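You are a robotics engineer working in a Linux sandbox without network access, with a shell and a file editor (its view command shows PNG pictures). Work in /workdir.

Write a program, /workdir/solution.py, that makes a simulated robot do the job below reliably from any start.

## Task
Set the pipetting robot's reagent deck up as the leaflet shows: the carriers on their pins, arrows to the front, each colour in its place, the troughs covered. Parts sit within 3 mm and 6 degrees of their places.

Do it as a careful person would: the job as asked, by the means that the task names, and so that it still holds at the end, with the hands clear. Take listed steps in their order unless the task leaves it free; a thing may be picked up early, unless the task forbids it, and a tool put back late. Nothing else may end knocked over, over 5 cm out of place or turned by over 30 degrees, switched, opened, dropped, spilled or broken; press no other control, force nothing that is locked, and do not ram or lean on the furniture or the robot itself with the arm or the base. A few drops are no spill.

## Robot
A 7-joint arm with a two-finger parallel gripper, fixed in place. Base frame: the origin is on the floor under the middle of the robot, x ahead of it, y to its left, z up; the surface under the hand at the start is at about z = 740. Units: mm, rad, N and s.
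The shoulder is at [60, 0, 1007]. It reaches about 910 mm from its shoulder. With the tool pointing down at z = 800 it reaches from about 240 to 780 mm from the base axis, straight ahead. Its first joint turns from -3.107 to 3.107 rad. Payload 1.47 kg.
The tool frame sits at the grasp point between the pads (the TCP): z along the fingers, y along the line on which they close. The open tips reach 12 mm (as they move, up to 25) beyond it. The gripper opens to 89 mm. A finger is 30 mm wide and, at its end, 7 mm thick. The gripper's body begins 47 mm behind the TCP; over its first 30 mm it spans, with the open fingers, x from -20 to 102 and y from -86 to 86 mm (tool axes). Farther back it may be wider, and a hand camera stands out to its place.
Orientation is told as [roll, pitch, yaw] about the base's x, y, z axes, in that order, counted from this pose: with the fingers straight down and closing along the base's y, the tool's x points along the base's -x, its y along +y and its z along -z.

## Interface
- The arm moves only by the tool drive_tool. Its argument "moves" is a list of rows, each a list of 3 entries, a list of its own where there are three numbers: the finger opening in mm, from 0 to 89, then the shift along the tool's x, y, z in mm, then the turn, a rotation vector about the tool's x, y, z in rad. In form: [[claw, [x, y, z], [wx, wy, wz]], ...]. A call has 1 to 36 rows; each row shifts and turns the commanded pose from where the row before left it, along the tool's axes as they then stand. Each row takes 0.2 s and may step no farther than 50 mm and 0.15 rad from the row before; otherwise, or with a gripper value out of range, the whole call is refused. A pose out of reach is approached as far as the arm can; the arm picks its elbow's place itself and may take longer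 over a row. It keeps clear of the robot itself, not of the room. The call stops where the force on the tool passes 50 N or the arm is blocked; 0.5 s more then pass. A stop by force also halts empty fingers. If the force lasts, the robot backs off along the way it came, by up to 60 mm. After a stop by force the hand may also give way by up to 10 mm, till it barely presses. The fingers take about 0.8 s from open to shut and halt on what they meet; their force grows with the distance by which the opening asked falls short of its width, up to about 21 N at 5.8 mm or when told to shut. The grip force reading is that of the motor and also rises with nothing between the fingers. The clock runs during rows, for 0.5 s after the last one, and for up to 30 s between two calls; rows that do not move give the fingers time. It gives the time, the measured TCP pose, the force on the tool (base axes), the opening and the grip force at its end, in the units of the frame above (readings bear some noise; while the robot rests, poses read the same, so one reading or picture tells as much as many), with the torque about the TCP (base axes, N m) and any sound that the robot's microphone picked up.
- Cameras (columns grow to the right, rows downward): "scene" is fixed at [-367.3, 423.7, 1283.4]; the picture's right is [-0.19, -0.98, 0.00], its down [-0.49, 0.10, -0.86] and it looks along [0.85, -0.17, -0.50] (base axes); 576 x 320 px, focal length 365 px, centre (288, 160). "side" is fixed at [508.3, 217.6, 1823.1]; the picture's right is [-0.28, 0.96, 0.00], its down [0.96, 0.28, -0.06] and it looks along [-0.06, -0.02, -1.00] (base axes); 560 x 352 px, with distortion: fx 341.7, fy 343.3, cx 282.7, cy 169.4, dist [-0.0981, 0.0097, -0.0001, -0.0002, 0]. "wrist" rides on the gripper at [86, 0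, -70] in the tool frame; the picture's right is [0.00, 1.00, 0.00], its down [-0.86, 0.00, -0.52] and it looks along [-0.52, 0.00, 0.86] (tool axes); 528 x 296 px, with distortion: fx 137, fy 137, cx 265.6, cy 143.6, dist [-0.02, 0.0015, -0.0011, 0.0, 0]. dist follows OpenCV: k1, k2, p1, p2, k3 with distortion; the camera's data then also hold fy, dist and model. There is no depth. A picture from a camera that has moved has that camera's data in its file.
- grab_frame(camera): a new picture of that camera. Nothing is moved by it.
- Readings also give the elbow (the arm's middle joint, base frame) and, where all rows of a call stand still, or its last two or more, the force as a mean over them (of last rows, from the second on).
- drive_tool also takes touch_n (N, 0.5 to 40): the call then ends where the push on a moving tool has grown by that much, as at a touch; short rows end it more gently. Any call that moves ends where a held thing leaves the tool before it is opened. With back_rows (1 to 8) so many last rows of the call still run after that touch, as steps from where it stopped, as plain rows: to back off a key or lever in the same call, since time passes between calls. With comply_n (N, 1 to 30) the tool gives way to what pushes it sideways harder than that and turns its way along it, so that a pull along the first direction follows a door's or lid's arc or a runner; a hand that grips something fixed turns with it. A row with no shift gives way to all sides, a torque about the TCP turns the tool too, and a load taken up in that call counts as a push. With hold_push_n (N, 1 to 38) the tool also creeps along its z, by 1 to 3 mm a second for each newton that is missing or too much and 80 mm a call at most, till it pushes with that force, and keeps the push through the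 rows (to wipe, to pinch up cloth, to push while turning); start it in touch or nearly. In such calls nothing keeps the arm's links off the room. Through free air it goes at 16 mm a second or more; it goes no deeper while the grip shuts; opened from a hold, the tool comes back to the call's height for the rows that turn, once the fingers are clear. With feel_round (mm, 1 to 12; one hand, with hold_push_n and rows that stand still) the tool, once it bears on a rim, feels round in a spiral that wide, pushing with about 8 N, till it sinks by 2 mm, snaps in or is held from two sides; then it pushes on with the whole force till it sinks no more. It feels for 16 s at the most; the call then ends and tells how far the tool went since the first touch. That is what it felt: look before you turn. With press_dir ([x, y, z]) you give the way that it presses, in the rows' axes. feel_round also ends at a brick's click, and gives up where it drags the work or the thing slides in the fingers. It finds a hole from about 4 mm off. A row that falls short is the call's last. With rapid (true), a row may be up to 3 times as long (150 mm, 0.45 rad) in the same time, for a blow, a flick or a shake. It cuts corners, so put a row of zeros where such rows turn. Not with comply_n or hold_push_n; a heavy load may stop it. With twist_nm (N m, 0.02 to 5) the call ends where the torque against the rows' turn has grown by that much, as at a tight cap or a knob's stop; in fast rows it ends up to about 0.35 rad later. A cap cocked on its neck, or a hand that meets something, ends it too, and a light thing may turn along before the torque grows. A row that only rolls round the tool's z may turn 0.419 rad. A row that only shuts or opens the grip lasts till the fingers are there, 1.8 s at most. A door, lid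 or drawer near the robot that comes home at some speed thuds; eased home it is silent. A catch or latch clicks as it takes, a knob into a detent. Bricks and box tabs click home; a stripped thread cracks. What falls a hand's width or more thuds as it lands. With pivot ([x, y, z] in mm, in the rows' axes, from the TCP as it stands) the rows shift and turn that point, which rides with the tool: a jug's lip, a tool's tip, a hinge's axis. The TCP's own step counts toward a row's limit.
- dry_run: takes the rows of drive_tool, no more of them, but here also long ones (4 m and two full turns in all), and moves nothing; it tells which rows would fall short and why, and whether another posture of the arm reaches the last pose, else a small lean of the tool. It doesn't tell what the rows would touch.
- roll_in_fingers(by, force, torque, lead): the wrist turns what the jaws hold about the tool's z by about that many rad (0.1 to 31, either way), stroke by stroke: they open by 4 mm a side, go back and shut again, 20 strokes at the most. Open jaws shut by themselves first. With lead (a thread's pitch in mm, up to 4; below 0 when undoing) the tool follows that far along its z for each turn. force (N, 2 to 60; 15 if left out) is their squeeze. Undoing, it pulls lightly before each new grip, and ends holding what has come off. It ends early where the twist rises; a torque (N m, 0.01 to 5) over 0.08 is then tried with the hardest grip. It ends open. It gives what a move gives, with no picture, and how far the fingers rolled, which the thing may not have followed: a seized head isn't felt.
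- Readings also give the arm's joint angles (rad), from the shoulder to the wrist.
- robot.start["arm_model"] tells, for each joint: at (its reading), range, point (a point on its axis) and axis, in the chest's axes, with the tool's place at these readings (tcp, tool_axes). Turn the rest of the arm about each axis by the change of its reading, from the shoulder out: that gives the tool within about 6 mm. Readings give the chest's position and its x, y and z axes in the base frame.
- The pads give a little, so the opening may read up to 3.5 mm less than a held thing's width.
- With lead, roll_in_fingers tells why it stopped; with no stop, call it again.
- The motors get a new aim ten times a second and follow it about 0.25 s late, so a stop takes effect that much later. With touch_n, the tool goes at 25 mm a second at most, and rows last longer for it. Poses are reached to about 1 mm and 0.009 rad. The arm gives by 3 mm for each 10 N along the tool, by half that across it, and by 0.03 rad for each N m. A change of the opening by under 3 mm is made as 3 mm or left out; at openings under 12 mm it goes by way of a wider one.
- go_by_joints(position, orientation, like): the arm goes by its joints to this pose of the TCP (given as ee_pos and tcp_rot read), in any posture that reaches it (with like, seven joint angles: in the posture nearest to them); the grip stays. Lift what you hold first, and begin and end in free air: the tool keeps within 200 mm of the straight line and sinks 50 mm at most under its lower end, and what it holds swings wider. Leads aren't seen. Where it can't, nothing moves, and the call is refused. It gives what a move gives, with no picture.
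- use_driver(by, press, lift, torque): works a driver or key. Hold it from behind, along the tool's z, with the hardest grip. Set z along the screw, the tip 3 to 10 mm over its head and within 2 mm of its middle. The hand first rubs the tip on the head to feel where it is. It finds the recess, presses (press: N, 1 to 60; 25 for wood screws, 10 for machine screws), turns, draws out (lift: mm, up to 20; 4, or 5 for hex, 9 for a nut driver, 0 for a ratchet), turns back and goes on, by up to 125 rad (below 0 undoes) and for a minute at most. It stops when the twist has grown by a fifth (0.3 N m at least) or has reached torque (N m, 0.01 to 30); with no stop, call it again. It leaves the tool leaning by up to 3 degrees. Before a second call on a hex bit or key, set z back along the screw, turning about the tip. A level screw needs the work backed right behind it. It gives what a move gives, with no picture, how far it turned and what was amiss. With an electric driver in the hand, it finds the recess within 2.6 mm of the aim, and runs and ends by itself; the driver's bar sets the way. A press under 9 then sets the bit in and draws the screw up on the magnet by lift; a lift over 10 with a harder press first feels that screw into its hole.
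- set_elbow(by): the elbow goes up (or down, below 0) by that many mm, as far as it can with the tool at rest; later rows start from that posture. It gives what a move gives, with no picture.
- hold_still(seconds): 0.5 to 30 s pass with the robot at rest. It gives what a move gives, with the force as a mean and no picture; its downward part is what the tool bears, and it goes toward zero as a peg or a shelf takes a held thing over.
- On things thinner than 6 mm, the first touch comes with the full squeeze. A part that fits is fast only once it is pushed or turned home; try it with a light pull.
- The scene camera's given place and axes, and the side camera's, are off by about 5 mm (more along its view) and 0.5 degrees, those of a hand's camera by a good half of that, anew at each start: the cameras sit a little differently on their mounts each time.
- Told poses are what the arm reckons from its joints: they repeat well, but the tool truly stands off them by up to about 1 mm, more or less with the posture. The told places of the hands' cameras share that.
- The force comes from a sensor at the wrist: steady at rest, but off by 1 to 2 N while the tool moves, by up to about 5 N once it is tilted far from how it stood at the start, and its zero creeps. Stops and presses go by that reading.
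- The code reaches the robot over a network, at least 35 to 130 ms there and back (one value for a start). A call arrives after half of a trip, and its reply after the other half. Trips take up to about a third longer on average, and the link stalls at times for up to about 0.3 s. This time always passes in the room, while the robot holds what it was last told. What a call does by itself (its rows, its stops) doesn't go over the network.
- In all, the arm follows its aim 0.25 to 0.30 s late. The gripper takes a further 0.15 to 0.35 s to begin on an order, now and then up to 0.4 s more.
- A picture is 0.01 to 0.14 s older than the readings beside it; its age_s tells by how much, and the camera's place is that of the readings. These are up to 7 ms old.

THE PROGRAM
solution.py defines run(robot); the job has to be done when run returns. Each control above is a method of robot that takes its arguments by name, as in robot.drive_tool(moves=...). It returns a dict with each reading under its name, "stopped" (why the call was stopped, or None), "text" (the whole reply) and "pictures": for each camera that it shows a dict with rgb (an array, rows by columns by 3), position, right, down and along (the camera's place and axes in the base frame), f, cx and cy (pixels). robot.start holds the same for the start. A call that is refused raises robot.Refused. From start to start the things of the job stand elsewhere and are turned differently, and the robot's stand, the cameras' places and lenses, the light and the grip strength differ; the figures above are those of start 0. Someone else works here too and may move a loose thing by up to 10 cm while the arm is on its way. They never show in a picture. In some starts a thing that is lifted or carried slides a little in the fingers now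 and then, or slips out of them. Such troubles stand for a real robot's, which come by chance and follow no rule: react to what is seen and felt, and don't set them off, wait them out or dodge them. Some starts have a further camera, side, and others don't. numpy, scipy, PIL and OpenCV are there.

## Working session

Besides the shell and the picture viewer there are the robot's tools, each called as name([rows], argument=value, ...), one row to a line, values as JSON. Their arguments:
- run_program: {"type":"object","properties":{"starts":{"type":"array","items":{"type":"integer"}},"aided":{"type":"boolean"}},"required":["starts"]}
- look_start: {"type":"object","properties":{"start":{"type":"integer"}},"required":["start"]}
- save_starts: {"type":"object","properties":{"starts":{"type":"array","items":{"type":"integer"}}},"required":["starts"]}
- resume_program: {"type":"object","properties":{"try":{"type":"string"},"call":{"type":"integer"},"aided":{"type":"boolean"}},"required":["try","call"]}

Start 0 reads:
time_s: 0.0
ee_pos: [262.4, 407.8, 1091.1]
tcp_rot: [0.0, 0.0, 0.0]
force: [0.0, 0.0, 0.0]
wrist_torque: [0.0, 0.0, 0.0]
gripper_width: 88.8
finger_force: 0.0
joint angles: [1.107, -0.077, 0.003, 1.772, 0.0, 1.447, -2.032]
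elbow: [72.9, 27.1, 1303.1]
chest position: [-0.1, 0.1, 1006.9]
chest axes: [[1.0, 0.0, 0.0], [0.0, 1.0, 0.0], [0.0, 0.0, 1.0]]
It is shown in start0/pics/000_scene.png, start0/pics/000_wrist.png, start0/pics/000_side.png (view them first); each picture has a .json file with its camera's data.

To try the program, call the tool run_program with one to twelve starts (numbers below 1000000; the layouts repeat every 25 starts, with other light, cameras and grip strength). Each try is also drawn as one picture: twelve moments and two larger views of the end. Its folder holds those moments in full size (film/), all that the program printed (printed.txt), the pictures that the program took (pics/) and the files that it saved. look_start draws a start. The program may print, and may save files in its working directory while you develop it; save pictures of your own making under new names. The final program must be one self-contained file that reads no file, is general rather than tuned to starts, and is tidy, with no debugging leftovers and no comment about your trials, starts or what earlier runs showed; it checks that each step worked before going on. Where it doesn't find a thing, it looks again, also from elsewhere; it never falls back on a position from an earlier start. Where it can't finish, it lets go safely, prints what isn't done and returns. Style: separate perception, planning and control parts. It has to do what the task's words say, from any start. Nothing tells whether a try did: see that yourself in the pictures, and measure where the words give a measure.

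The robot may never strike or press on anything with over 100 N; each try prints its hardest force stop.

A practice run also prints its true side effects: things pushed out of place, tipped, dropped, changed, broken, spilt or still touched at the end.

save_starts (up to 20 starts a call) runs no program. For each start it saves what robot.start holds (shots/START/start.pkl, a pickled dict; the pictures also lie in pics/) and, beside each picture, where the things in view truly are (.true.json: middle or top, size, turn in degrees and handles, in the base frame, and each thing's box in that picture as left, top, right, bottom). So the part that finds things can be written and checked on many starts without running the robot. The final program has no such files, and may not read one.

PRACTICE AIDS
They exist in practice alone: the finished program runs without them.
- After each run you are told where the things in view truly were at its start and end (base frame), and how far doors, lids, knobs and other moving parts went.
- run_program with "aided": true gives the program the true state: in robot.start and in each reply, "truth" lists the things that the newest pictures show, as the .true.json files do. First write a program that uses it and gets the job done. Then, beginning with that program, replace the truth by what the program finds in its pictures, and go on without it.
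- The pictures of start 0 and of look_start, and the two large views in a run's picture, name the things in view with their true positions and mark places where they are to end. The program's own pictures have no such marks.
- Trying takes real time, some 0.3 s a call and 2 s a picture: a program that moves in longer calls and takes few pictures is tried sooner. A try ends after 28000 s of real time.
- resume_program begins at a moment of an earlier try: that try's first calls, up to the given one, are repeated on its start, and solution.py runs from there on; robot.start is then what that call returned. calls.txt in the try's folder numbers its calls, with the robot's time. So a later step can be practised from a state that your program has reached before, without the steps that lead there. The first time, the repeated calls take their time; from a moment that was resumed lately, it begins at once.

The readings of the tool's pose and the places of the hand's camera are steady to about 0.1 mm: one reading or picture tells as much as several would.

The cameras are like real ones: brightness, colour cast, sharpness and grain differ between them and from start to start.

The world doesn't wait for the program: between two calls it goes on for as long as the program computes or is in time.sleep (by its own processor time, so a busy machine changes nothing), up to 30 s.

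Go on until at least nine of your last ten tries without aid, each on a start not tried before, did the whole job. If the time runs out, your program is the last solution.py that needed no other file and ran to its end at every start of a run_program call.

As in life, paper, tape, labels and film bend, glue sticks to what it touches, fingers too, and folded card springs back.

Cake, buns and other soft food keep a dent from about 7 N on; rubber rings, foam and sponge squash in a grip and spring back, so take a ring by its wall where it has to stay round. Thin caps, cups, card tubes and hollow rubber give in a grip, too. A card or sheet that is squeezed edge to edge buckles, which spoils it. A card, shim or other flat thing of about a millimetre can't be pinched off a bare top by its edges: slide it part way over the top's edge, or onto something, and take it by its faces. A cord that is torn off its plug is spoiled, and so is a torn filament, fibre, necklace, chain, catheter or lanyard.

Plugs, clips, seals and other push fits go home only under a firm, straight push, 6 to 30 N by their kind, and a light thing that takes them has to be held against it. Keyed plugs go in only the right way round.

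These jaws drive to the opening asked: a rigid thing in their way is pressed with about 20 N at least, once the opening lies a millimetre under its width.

```bash
cd /workdir; ls -laR . | head -50; cat start0/pics/*.json
```

```text
.:
total 16
drwxr-xr-x  4 agent agent 4096 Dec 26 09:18 .
drwxr-xr-x 22 root  root  4096 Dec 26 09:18 ..
drwxr-xr-x  2 agent agent 4096 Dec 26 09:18 pics
drwxr-xr-x  3 agent agent 4096 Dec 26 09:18 start0

./pics:
total 8
drwxr-xr-x 2 agent agent 4096 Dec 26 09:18 .
drwxr-xr-x 4 agent agent 4096 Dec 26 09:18 ..

./start0:
total 12
drwxr-xr-x 3 agent agent 4096 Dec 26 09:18 .
drwxr-xr-x 4 agent agent 4096 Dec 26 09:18 ..
drwxr-xr-x 2 agent agent 4096 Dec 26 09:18 pics

./start0/pics:
total 832
drwxr-xr-x 2 agent agent   4096 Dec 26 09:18 .
drwxr-xr-x 3 agent agent   4096 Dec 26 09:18 ..
-rw-r--r-- 1 agent agent    198 Jan  1  1970 000_scene.json
-rw-r--r-- 1 agent agent 308972 Jan  1  1970 000_scene.png
-rw-r--r-- 1 agent agent    276 Jan  1  1970 000_side.json
-rw-r--r-- 1 agent agent 281135 Jan  1  1970 000_side.png
-rw-r--r-- 1 agent agent    267 Jan  1  1970 000_wrist.json
-rw-r--r-- 1 agent agent 237329 Jan  1  1970 000_wrist.png
{"position": [-367.3, 423.7, 1283.4], "right": [-0.1911, -0.9816, 0.0], "down": [-0.4946, 0.0963, -0.8638], "along": [0.8479, -0.1651, -0.5039], "f": 365.1, "cx": 288.0, "cy": 160.0, "age_s": 0.075}{"position": [508.3, 217.6, 1823.1], "right": [-0.2781, 0.9605, 0.0], "down": [0.9587, 0.2776, -0.0618], "along": [-0.0594, -0.0172, -0.9981], "f": 341.7, "cx": 282.7, "cy": 169.4, "fy": 343.3, "dist": [-0.0981, 0.0097, -0.0001, -0.0002, 0], "model": "radial", "age_s": 0.087}{"position": [175.6, 407.7, 1160.5], "right": [-0.0027, 1.0, -0.0005], "down": [0.8556, 0.0025, 0.5177], "along": [0.5177, 0.001, -0.8556], "f":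 137.0, "cx": 265.6, "cy": 143.6, "fy": 137.0, "dist": [-0.02, 0.0015, -0.0011, 0.0, 0], "model": "radial", "age_s": 0.023}
```

View /workdir/start0/pics/000_scene.png

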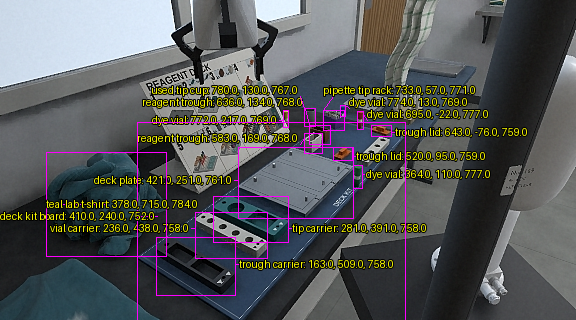

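View /workdir/start0/pics/000_wrist.png

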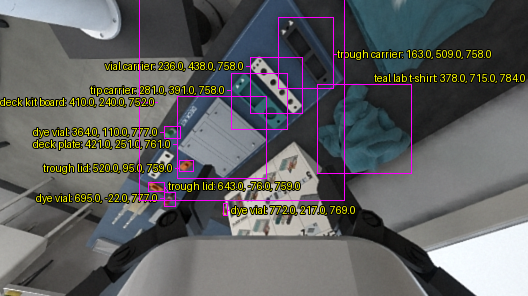

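View /workdir/start0/pics/000_side.png

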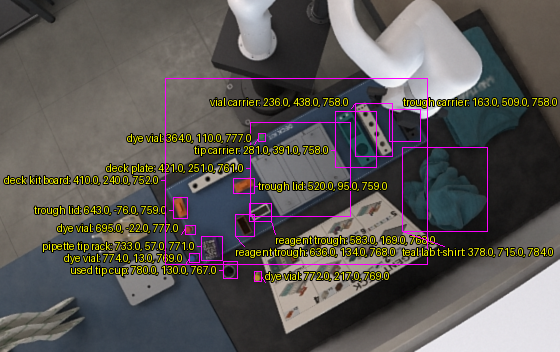

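save_starts(starts=[0,1,2,3,4,5,6,7,8,9,10,11])

```text
shots/0: start.pkl, pics/000_scene.true.json, pics/000_wrist.true.json, pics/000_side.true.json
shots/1: start.pkl, pics/000_scene.true.json, pics/000_wrist.true.json, pics/000_side.true.json
shots/2: start.pkl, pics/000_scene.true.json, pics/000_wrist.true.json, pics/000_side.true.json
shots/3: start.pkl, pics/000_scene.true.json, pics/000_wrist.true.json, pics/000_side.true.json
shots/4: start.pkl, pics/000_scene.true.json, pics/000_wrist.true.json, pics/000_side.true.json
shots/5: start.pkl, pics/000_scene.true.json, pics/000_wrist.true.json, pics/000_side.true.json
shots/6: start.pkl, pics/000_scene.true.json, pics/000_wrist.true.json, pics/000_side.true.json
shots/7: start.pkl, pics/000_scene.true.json, pics/000_wrist.true.json, pics/000_side.true.json
shots/8: start.pkl, pics/000_scene.true.json, pics/000_wrist.true.json, pics/000_side.true.json
shots/9: start.pkl, pics/000_scene.true.json, pics/000_wrist.true.json, pics/000_side.true.json
shots/10: start.pkl, pics/000_scene.true.json, pics/000_wrist.true.json, pics/000_side.true.json
shots/11: start.pkl, pics/000_scene.true.json, pics/000_wrist.true.json, pics/000_side.true.json
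```

```bash
cd /workdir; ls -R shots | head -40; nproc; free -g; python3 -c "import cv2,scipy,numpy,sys;print(cv2.__version__,scipy.__version__,numpy.__version__,sys.version)"; pip list 2>/dev/null
```

```text
shots:
0
1
10
11
2
3
4
5
6
7
8
9

shots/0:
pics
start.pkl

shots/0/pics:
000_scene.json
000_scene.png
000_scene.true.json
000_side.json
000_side.png
000_side.true.json
000_wrist.json
000_wrist.png
000_wrist.true.json

shots/1:
pics
start.pkl

shots/1/pics:
000_scene.json
000_scene.png
000_scene.true.json
000_side.json
000_side.png
000_side.true.json
2
               total        used        free      shared  buff/cache   available
Mem:               3           0           3           0           0           3
Swap:              0           0           0
4.12.0 1.16.1 2.3.5 3.13.15 (main, Aug  5 2026, 12:25:43) [GCC 15.3.0]
```

```bash
cd /workdir; cat shots/0/pics/000_side.true.json; echo; python3 -c "
import pickle
d=pickle.load(open('shots/0/start.pkl','rb'))
for k,v in d.items():
    if k=='pictures':
        for c,p in v.items(): print(c,{a:(b if a!='rgb' else b.shape) for a,b in p.items()})
    else: print(k,v)
"; which gcc g++ cc
```

```text
{"time_s": 0.0, "things": [{"name": "deck plate", "centre": [421.0, 251.0, 761.0], "size": [250.0, 200.0, 27.0], "yaw": -45.0, "tilt": 0, "foot_top_z": [748.0, 775.0], "box": [250, 122, 350, 216]}, {"name": "trough carrier", "centre": [163.0, 509.0, 758.0], "size": [40.0, 174.0, 20.0], "yaw": -45.0, "tilt": 0, "foot_top_z": [748.0, 768.0], "box": [389, 109, 420, 141]}, {"name": "vial carrier", "centre": [236.0, 438.0, 758.0], "size": [34.0, 174.0, 20.0], "yaw": -45.0, "tilt": 0, "foot_top_z": [748.0, 768.0], "box": [355, 103, 392, 156]}, {"name": "tip carrier", "centre": [281.0, 391.0, 758.0], "size": [56.0, 174.0, 20.0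], "yaw": -45.0, "tilt": 0, "foot_top_z": [748.0, 768.0], "box": [335, 111, 376, 167]}, {"name": "reagent trough", "centre": [583.0, 169.0, 768.0], "size": [28.0, 58.0, 40.0], "yaw": -135.0, "tilt": 0, "foot_top_z": [748.0, 788.0], "box": [249, 203, 271, 221]}, {"name": "trough lid", "centre": [643.0, -76.0, 759.0], "size": [28.0, 58.0, 23.0], "yaw": 128.0, "tilt": 0, "foot_top_z": [748.0, 771.0], "box": [173, 197, 187, 218]}, {"name": "reagent trough", "centre": [636.0, 134.0, 768.0], "size": [28.0, 58.0, 40.0], "yaw": -45.0, "tilt": 0, "foot_top_z": [748.0, 788.0], "box": [235, 214, 254, 236]}, {"name": "trough lid", "centre": [520.0, 95.0, 759.0], "size": [28.0, 58.0, 23.0], "yaw": 40.0, "tilt": 0, "foot_top_z": [748.0, 771.0], "box": [233, 178, 254, 193]}, {"name": "dye vial", "centre": [695.0, -22.0, 777.0], "size": [18.0, 18.0, 59.0], "yaw": -32.0, "tilt": 0, "foot_top_z": [748.0, 807.0], "box": [185, 225, 195, 234]}, {"name": "dye vial", "centre": [772.0, 217.0, 769.0], "size": [18.0, 18.0, 59.0], "yaw": -48.0, "tilt": 0, "foot_top_z": [740.0, 799.0], "box": [254, 271, 261, 281]}, {"name": "dye vial", "centre": [364.0, 110.0, 777.0], "size": [18.0, 18.0, 59.0], "yaw": 63.0, "tilt": 0, "foot_top_z": [748.0, 807.0], "box": [258, 133, 265, 141]}, {"name": "dye vial", "centre": [774.0, 13.0, 769.0], "size": [18.0, 18.0, 59.0], "yaw": 172.0, "tilt": 0, "foot_top_z": [740.0, 799.0], "box": [189, 253, 199, 262]}, {"name": "pipette tip rack", "centre": [733.0, 57.0, 771.0], "size": [44.0, 58.0, 46.0], "yaw": 120.0, "tilt": 0, "foot_top_z": [748.0, 794.0], "box": [201, 236, 222, 260]}, {"name": "used tip cup", "centre": [780.0, 130.0, 767.0], "size": [38.0, 38.0, 54.0], "yaw": -152.0, "tilt": 0, "foot_top_z": [740.0, 794.0], "box": [223, 261, 237, 278]}, {"name": "deck kit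 board", "centre": [410.0, 240.0, 752.0], "size": [820.0, 270.0, 24.0], "yaw": -45.0, "tilt": 0, "foot_top_z": [740.0, 764.0], "box": [165, 78, 427, 264]}, {"name": "teal lab t-shirt", "centre": [378.0, 715.0, 784.0], "corners": [[228.0, 656.0, 747.0], [366.0, 583.0, 742.0], [476.0, 723.0, 801.0], [364.0, 829.0, 743.0]], "top_z": 884.0, "own_corners": [[306.0, 775.0, 743.0], [399.0, 721.0, 742.0], [230.0, 680.0, 752.0], [371.0, 806.0, 741.0]], "lies_open": 0.12, "neck": [433.0, 614.0, 745.0], "box": [402, 147, 487, 231]}]}
stopped None
text time_s: 0.0
ee_pos: [262.4, 407.8, 1091.1]
tcp_rot: [0.0, 0.0, 0.0]
force: [0.0, 0.0, 0.0]
wrist_torque: [0.0, 0.0, 0.0]
gripper_width: 88.8
finger_force: 0.0
joint angles: [1.107, -0.077, 0.003, 1.772, 0.0, 1.447, -2.032]
elbow: [72.9, 27.1, 1303.1]
chest position: [-0.1, 0.1, 1006.9]
chest axes: [[1.0, 0.0, 0.0], [0.0, 1.0, 0.0], [0.0, 0.0, 1.0]]
time_s 0.0
ee_pos [262.4, 407.8, 1091.1]
tcp_rot [0.0, 0.0, 0.0]
force [0.0, 0.0, 0.0]
wrist_torque [0.0, 0.0, 0.0]
gripper_width 88.8
finger_force 0.0
joint angles [1.107, -0.077, 0.003, 1.772, 0.0, 1.447, -2.032]
elbow [72.9, 27.1, 1303.1]
chest position [-0.1, 0.1, 1006.9]
chest axes [[1.0, 0.0, 0.0], [0.0, 1.0, 0.0], [0.0, 0.0, 1.0]]
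scene {'position': array([-367.3,  423.7, 1283.4]), 'right': array([-0.1911, -0.9816,  0.    ]), 'down': array([-0.4946,  0.0963, -0.8638]), 'along': array([ 0.8479, -0.1651, -0.5039]), 'f': 365.1, 'cx': 288.0, 'cy': 160.0, 'age_s': 0.075, 'rgb': (320, 576, 3)}
wrist {'position': array([ 175.6,  407.7, 1160.5]), 'right': array([-2.7e-03,  1.0e+00, -5.0e-04]), 'down': array([0.8556, 0.0025, 0.5177]), 'along': array([ 0.5177,  0.001 , -0.8556]), 'f': 137.0, 'cx': 265.6, 'cy': 143.6, 'fy': 137.0, 'dist': array([-0.02  ,  0.0015, -0.0011,  0.    ,  0.    ]), 'model': 'radial', 'age_s': 0.023, 'rgb': (296, 528, 3)}
side {'position': array([ 508.3,  217.6, 1823.1]), 'right': array([-0.2781,  0.9605,  0.    ]), 'down': array([ 0.9587,  0.2776, -0.0618]), 'along': array([-0.0594, -0.0172, -0.9981]), 'f': 341.7, 'cx': 282.7, 'cy': 169.4, 'fy': 343.3, 'dist': array([-0.0981,  0.0097, -0.0001, -0.0002,  0.    ]), 'model': 'radial', 'age_s': 0.087, 'rgb': (352, 560, 3)}
arm_model {'at': [1.10689, -0.07679, 0.00297, 1.77099, 0.00035, 1.44688, -2.03191], 'range': [[-3.05433, 3.05433], [-2.02458, 2.05949], [-3.05433, 3.05433], [-0.05236, 3.15905], [-3.05433, 3.05433], [-1.65806, 3.10669], [-3.05433, 3.05433]], 'point': [[60.0, 0.0, 0.0], [60.0, 0.0, 0.0], [49.9, -20.1, 292.1], [73.2, 26.8, 296.2], [228.6, 339.8, 330.9], [228.6, 339.8, 330.9], [262.5, 407.9, 233.9]], 'axis': [[0.0, 0.0, 1.0], [-0.8943, 0.4474, 0.0], [-0.0343, -0.0686, 0.9971], [-0.8956, 0.4448, -0.0002], [0.4414, 0.8888, -0.1232], [-0.8956, 0.4448, 0.0001], [0.0001, 0.0004, -1.0]], 'slides': [False, False, False, False, False, False, False], 'tcp': [262.5, 407.9, 84.1], 'tool_axes': [[-1.0, -0.0002, -0.0001], [-0.0002, 1.0, 0.0004], [0.0001, 0.0004, -1.0]]}which: no gcc in (/usr/local/sbin:/usr/local/bin:/usr/sbin:/usr/bin:/sbin:/bin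)
which: no g++ in (/usr/local/sbin:/usr/local/bin:/usr/sbin:/usr/bin:/sbin:/bin)
which: no cc in (/usr/local/sbin:/usr/local/bin:/usr/sbin:/usr/bin:/sbin:/bin)
```

```bash
cd /workdir; mkdir -p v; python3 -c "
import cv2,numpy as np
for c in ['scene','side','wrist']:
    im=cv2.imread(f'shots/0/pics/000_{c}.png')
    cv2.imwrite(f'v/s0_{c}.png',cv2.resize(im,None,fx=3,fy=3,interpolation=cv2.INTER_CUBIC))
"
```

```text
(no output)
```

View /workdir/v/s0_scene.png

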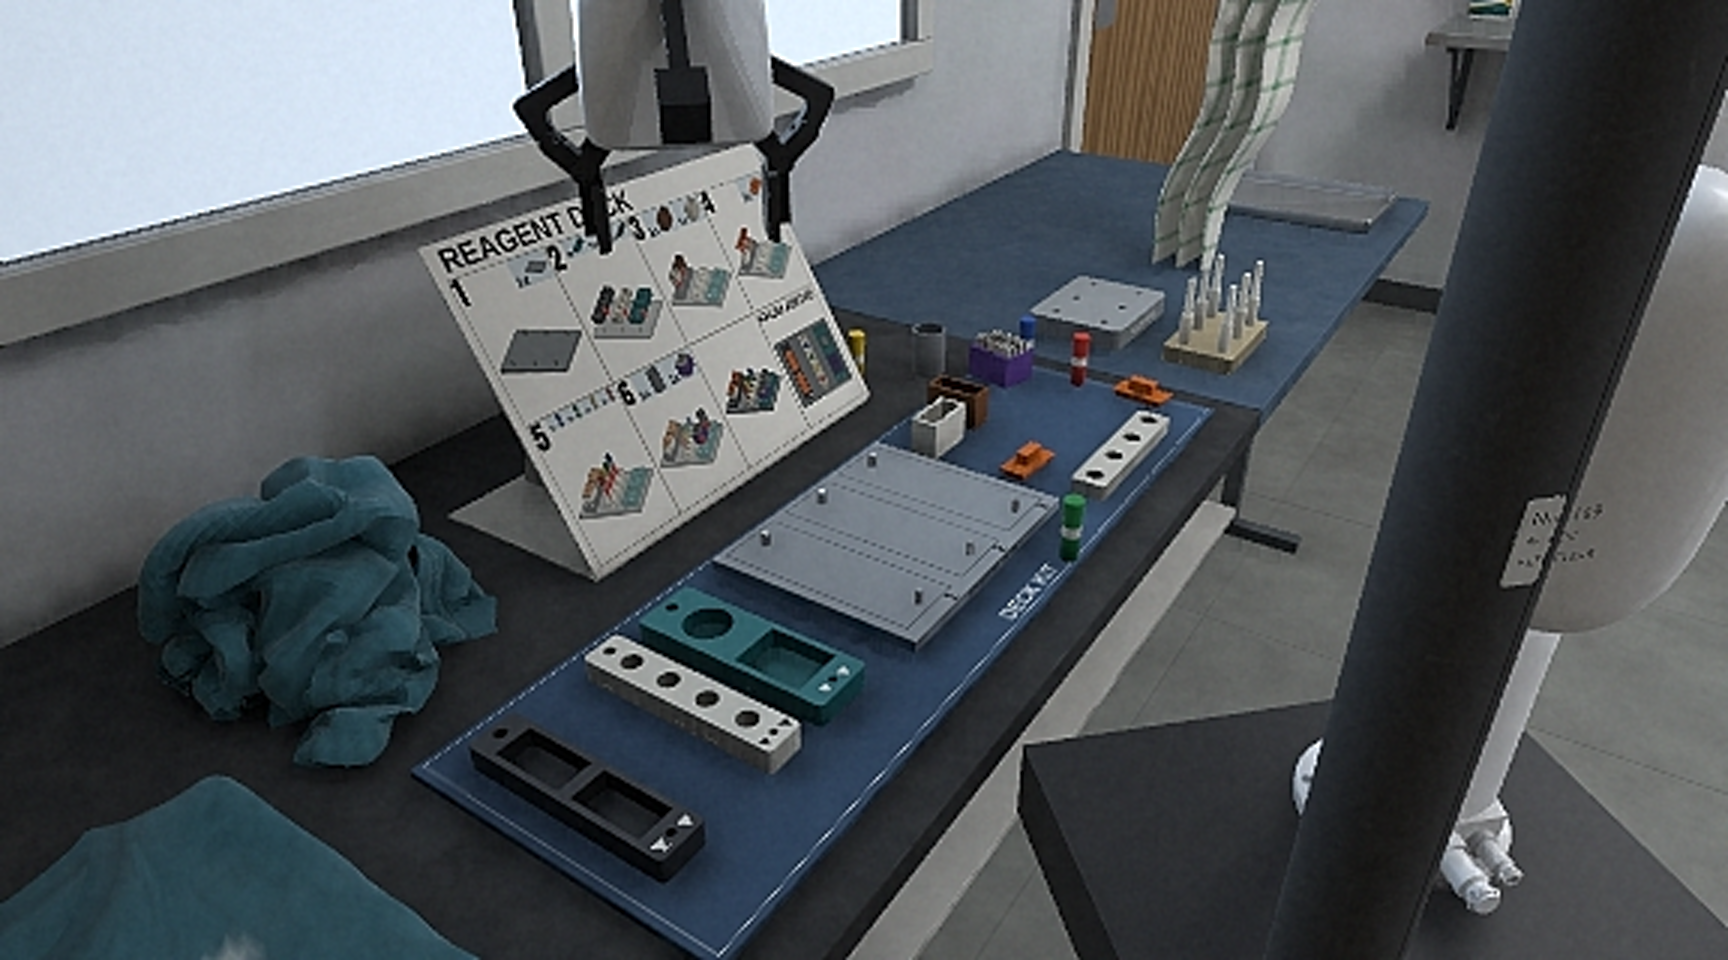

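View /workdir/v/s0_side.png

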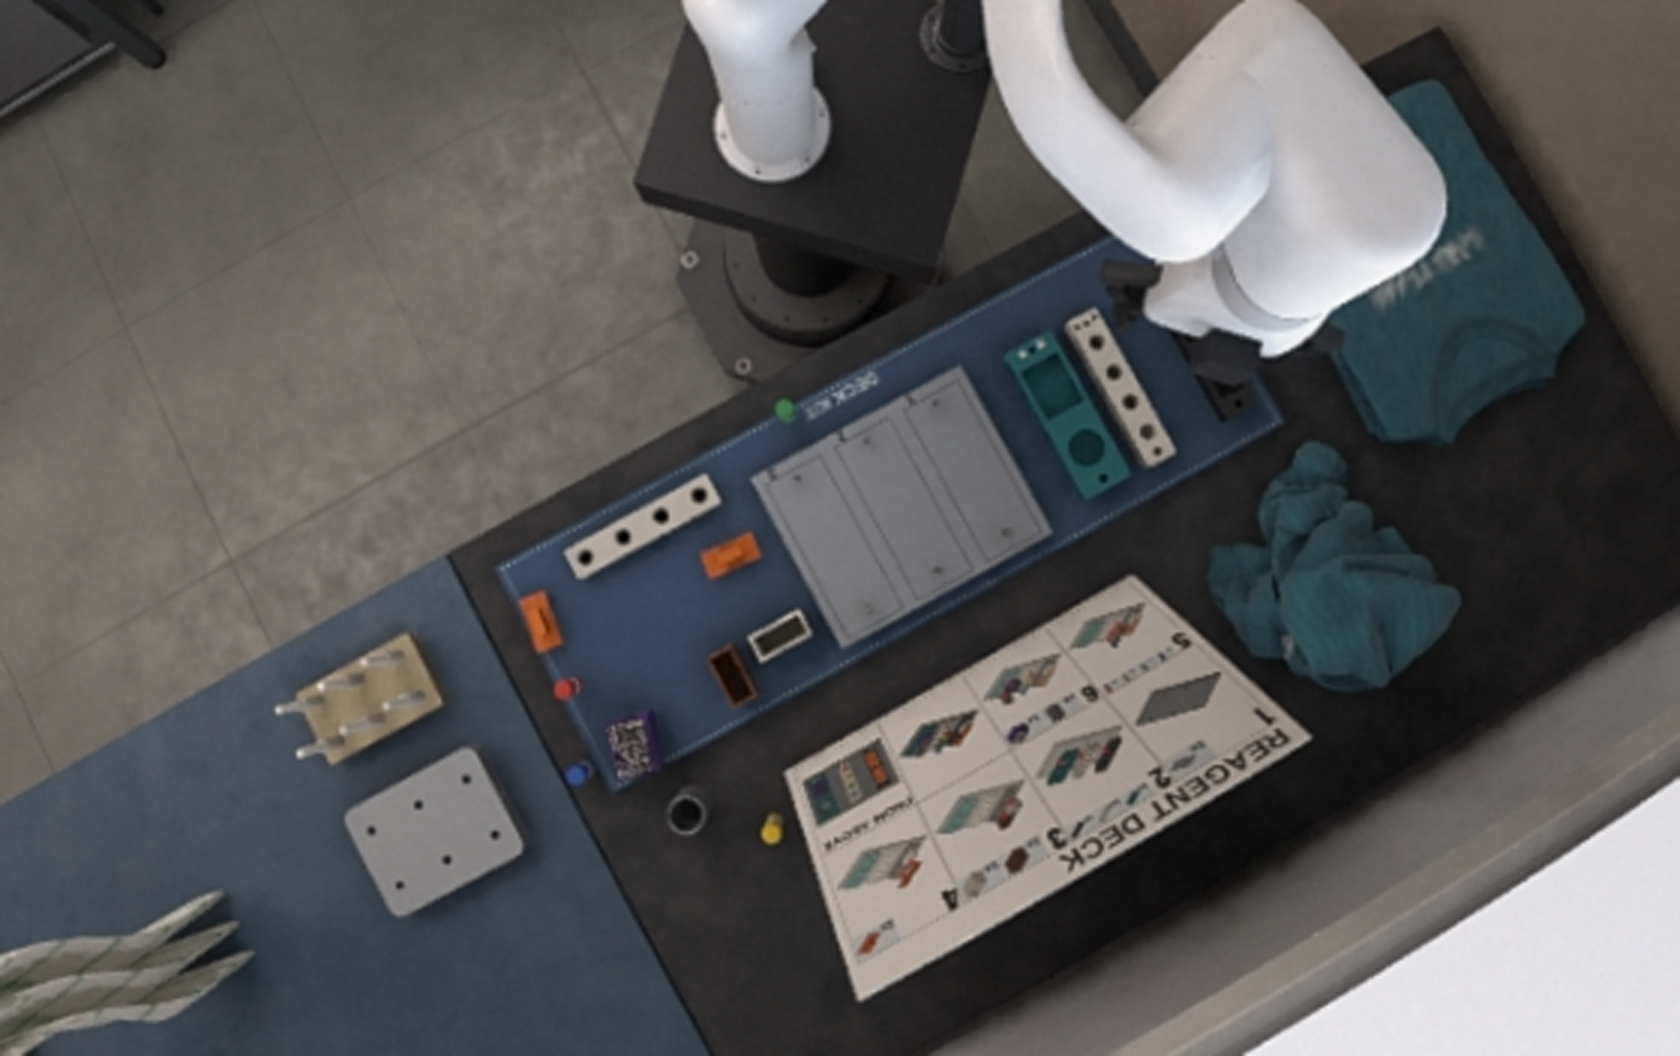

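save_starts(starts=[12,13,14,15,16,17,18,19,20,21,22,23,24])

```text
shots/12: start.pkl, pics/000_scene.true.json, pics/000_wrist.true.json, pics/000_side.true.json
shots/13: start.pkl, pics/000_scene.true.json, pics/000_wrist.true.json, pics/000_side.true.json
shots/14: start.pkl, pics/000_scene.true.json, pics/000_wrist.true.json, pics/000_side.true.json
shots/15: start.pkl, pics/000_scene.true.json, pics/000_wrist.true.json, pics/000_side.true.json
shots/16: start.pkl, pics/000_scene.true.json, pics/000_wrist.true.json, pics/000_side.true.json
shots/17: start.pkl, pics/000_scene.true.json, pics/000_wrist.true.json, pics/000_side.true.json
shots/18: start.pkl, pics/000_scene.true.json, pics/000_wrist.true.json, pics/000_side.true.json
shots/19: start.pkl, pics/000_scene.true.json, pics/000_wrist.true.json, pics/000_side.true.json
shots/20: start.pkl, pics/000_scene.true.json, pics/000_wrist.true.json, pics/000_side.true.json
shots/21: start.pkl, pics/000_scene.true.json, pics/000_wrist.true.json, pics/000_side.true.json
shots/22: start.pkl, pics/000_scene.true.json, pics/000_wrist.true.json, pics/000_side.true.json
shots/23: start.pkl, pics/000_scene.true.json, pics/000_wrist.true.json, pics/000_side.true.json
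shots/24: start.pkl, pics/000_scene.true.json, pics/000_wrist.true.json, pics/000_side.true.json
```

```bash
cd /workdir; python3 -c "
import cv2,numpy as np,os
for g in range(2):
    ims=[]
    for s in range(g*6,g*6+6):
        im=cv2.imread(f'shots/{s}/pics/000_scene.png')
        im=cv2.resize(im,(864,480),interpolation=cv2.INTER_CUBIC)
        cv2.putText(im,str(s),(10,30),0,1,(0,0,255),2)
        ims.append(im)
    cv2.imwrite(f'v/g{g}.png',np.vstack([np.hstack(ims[i:i+2]) for i in (0,2,4)]))
"
```

```text
(no output)
```

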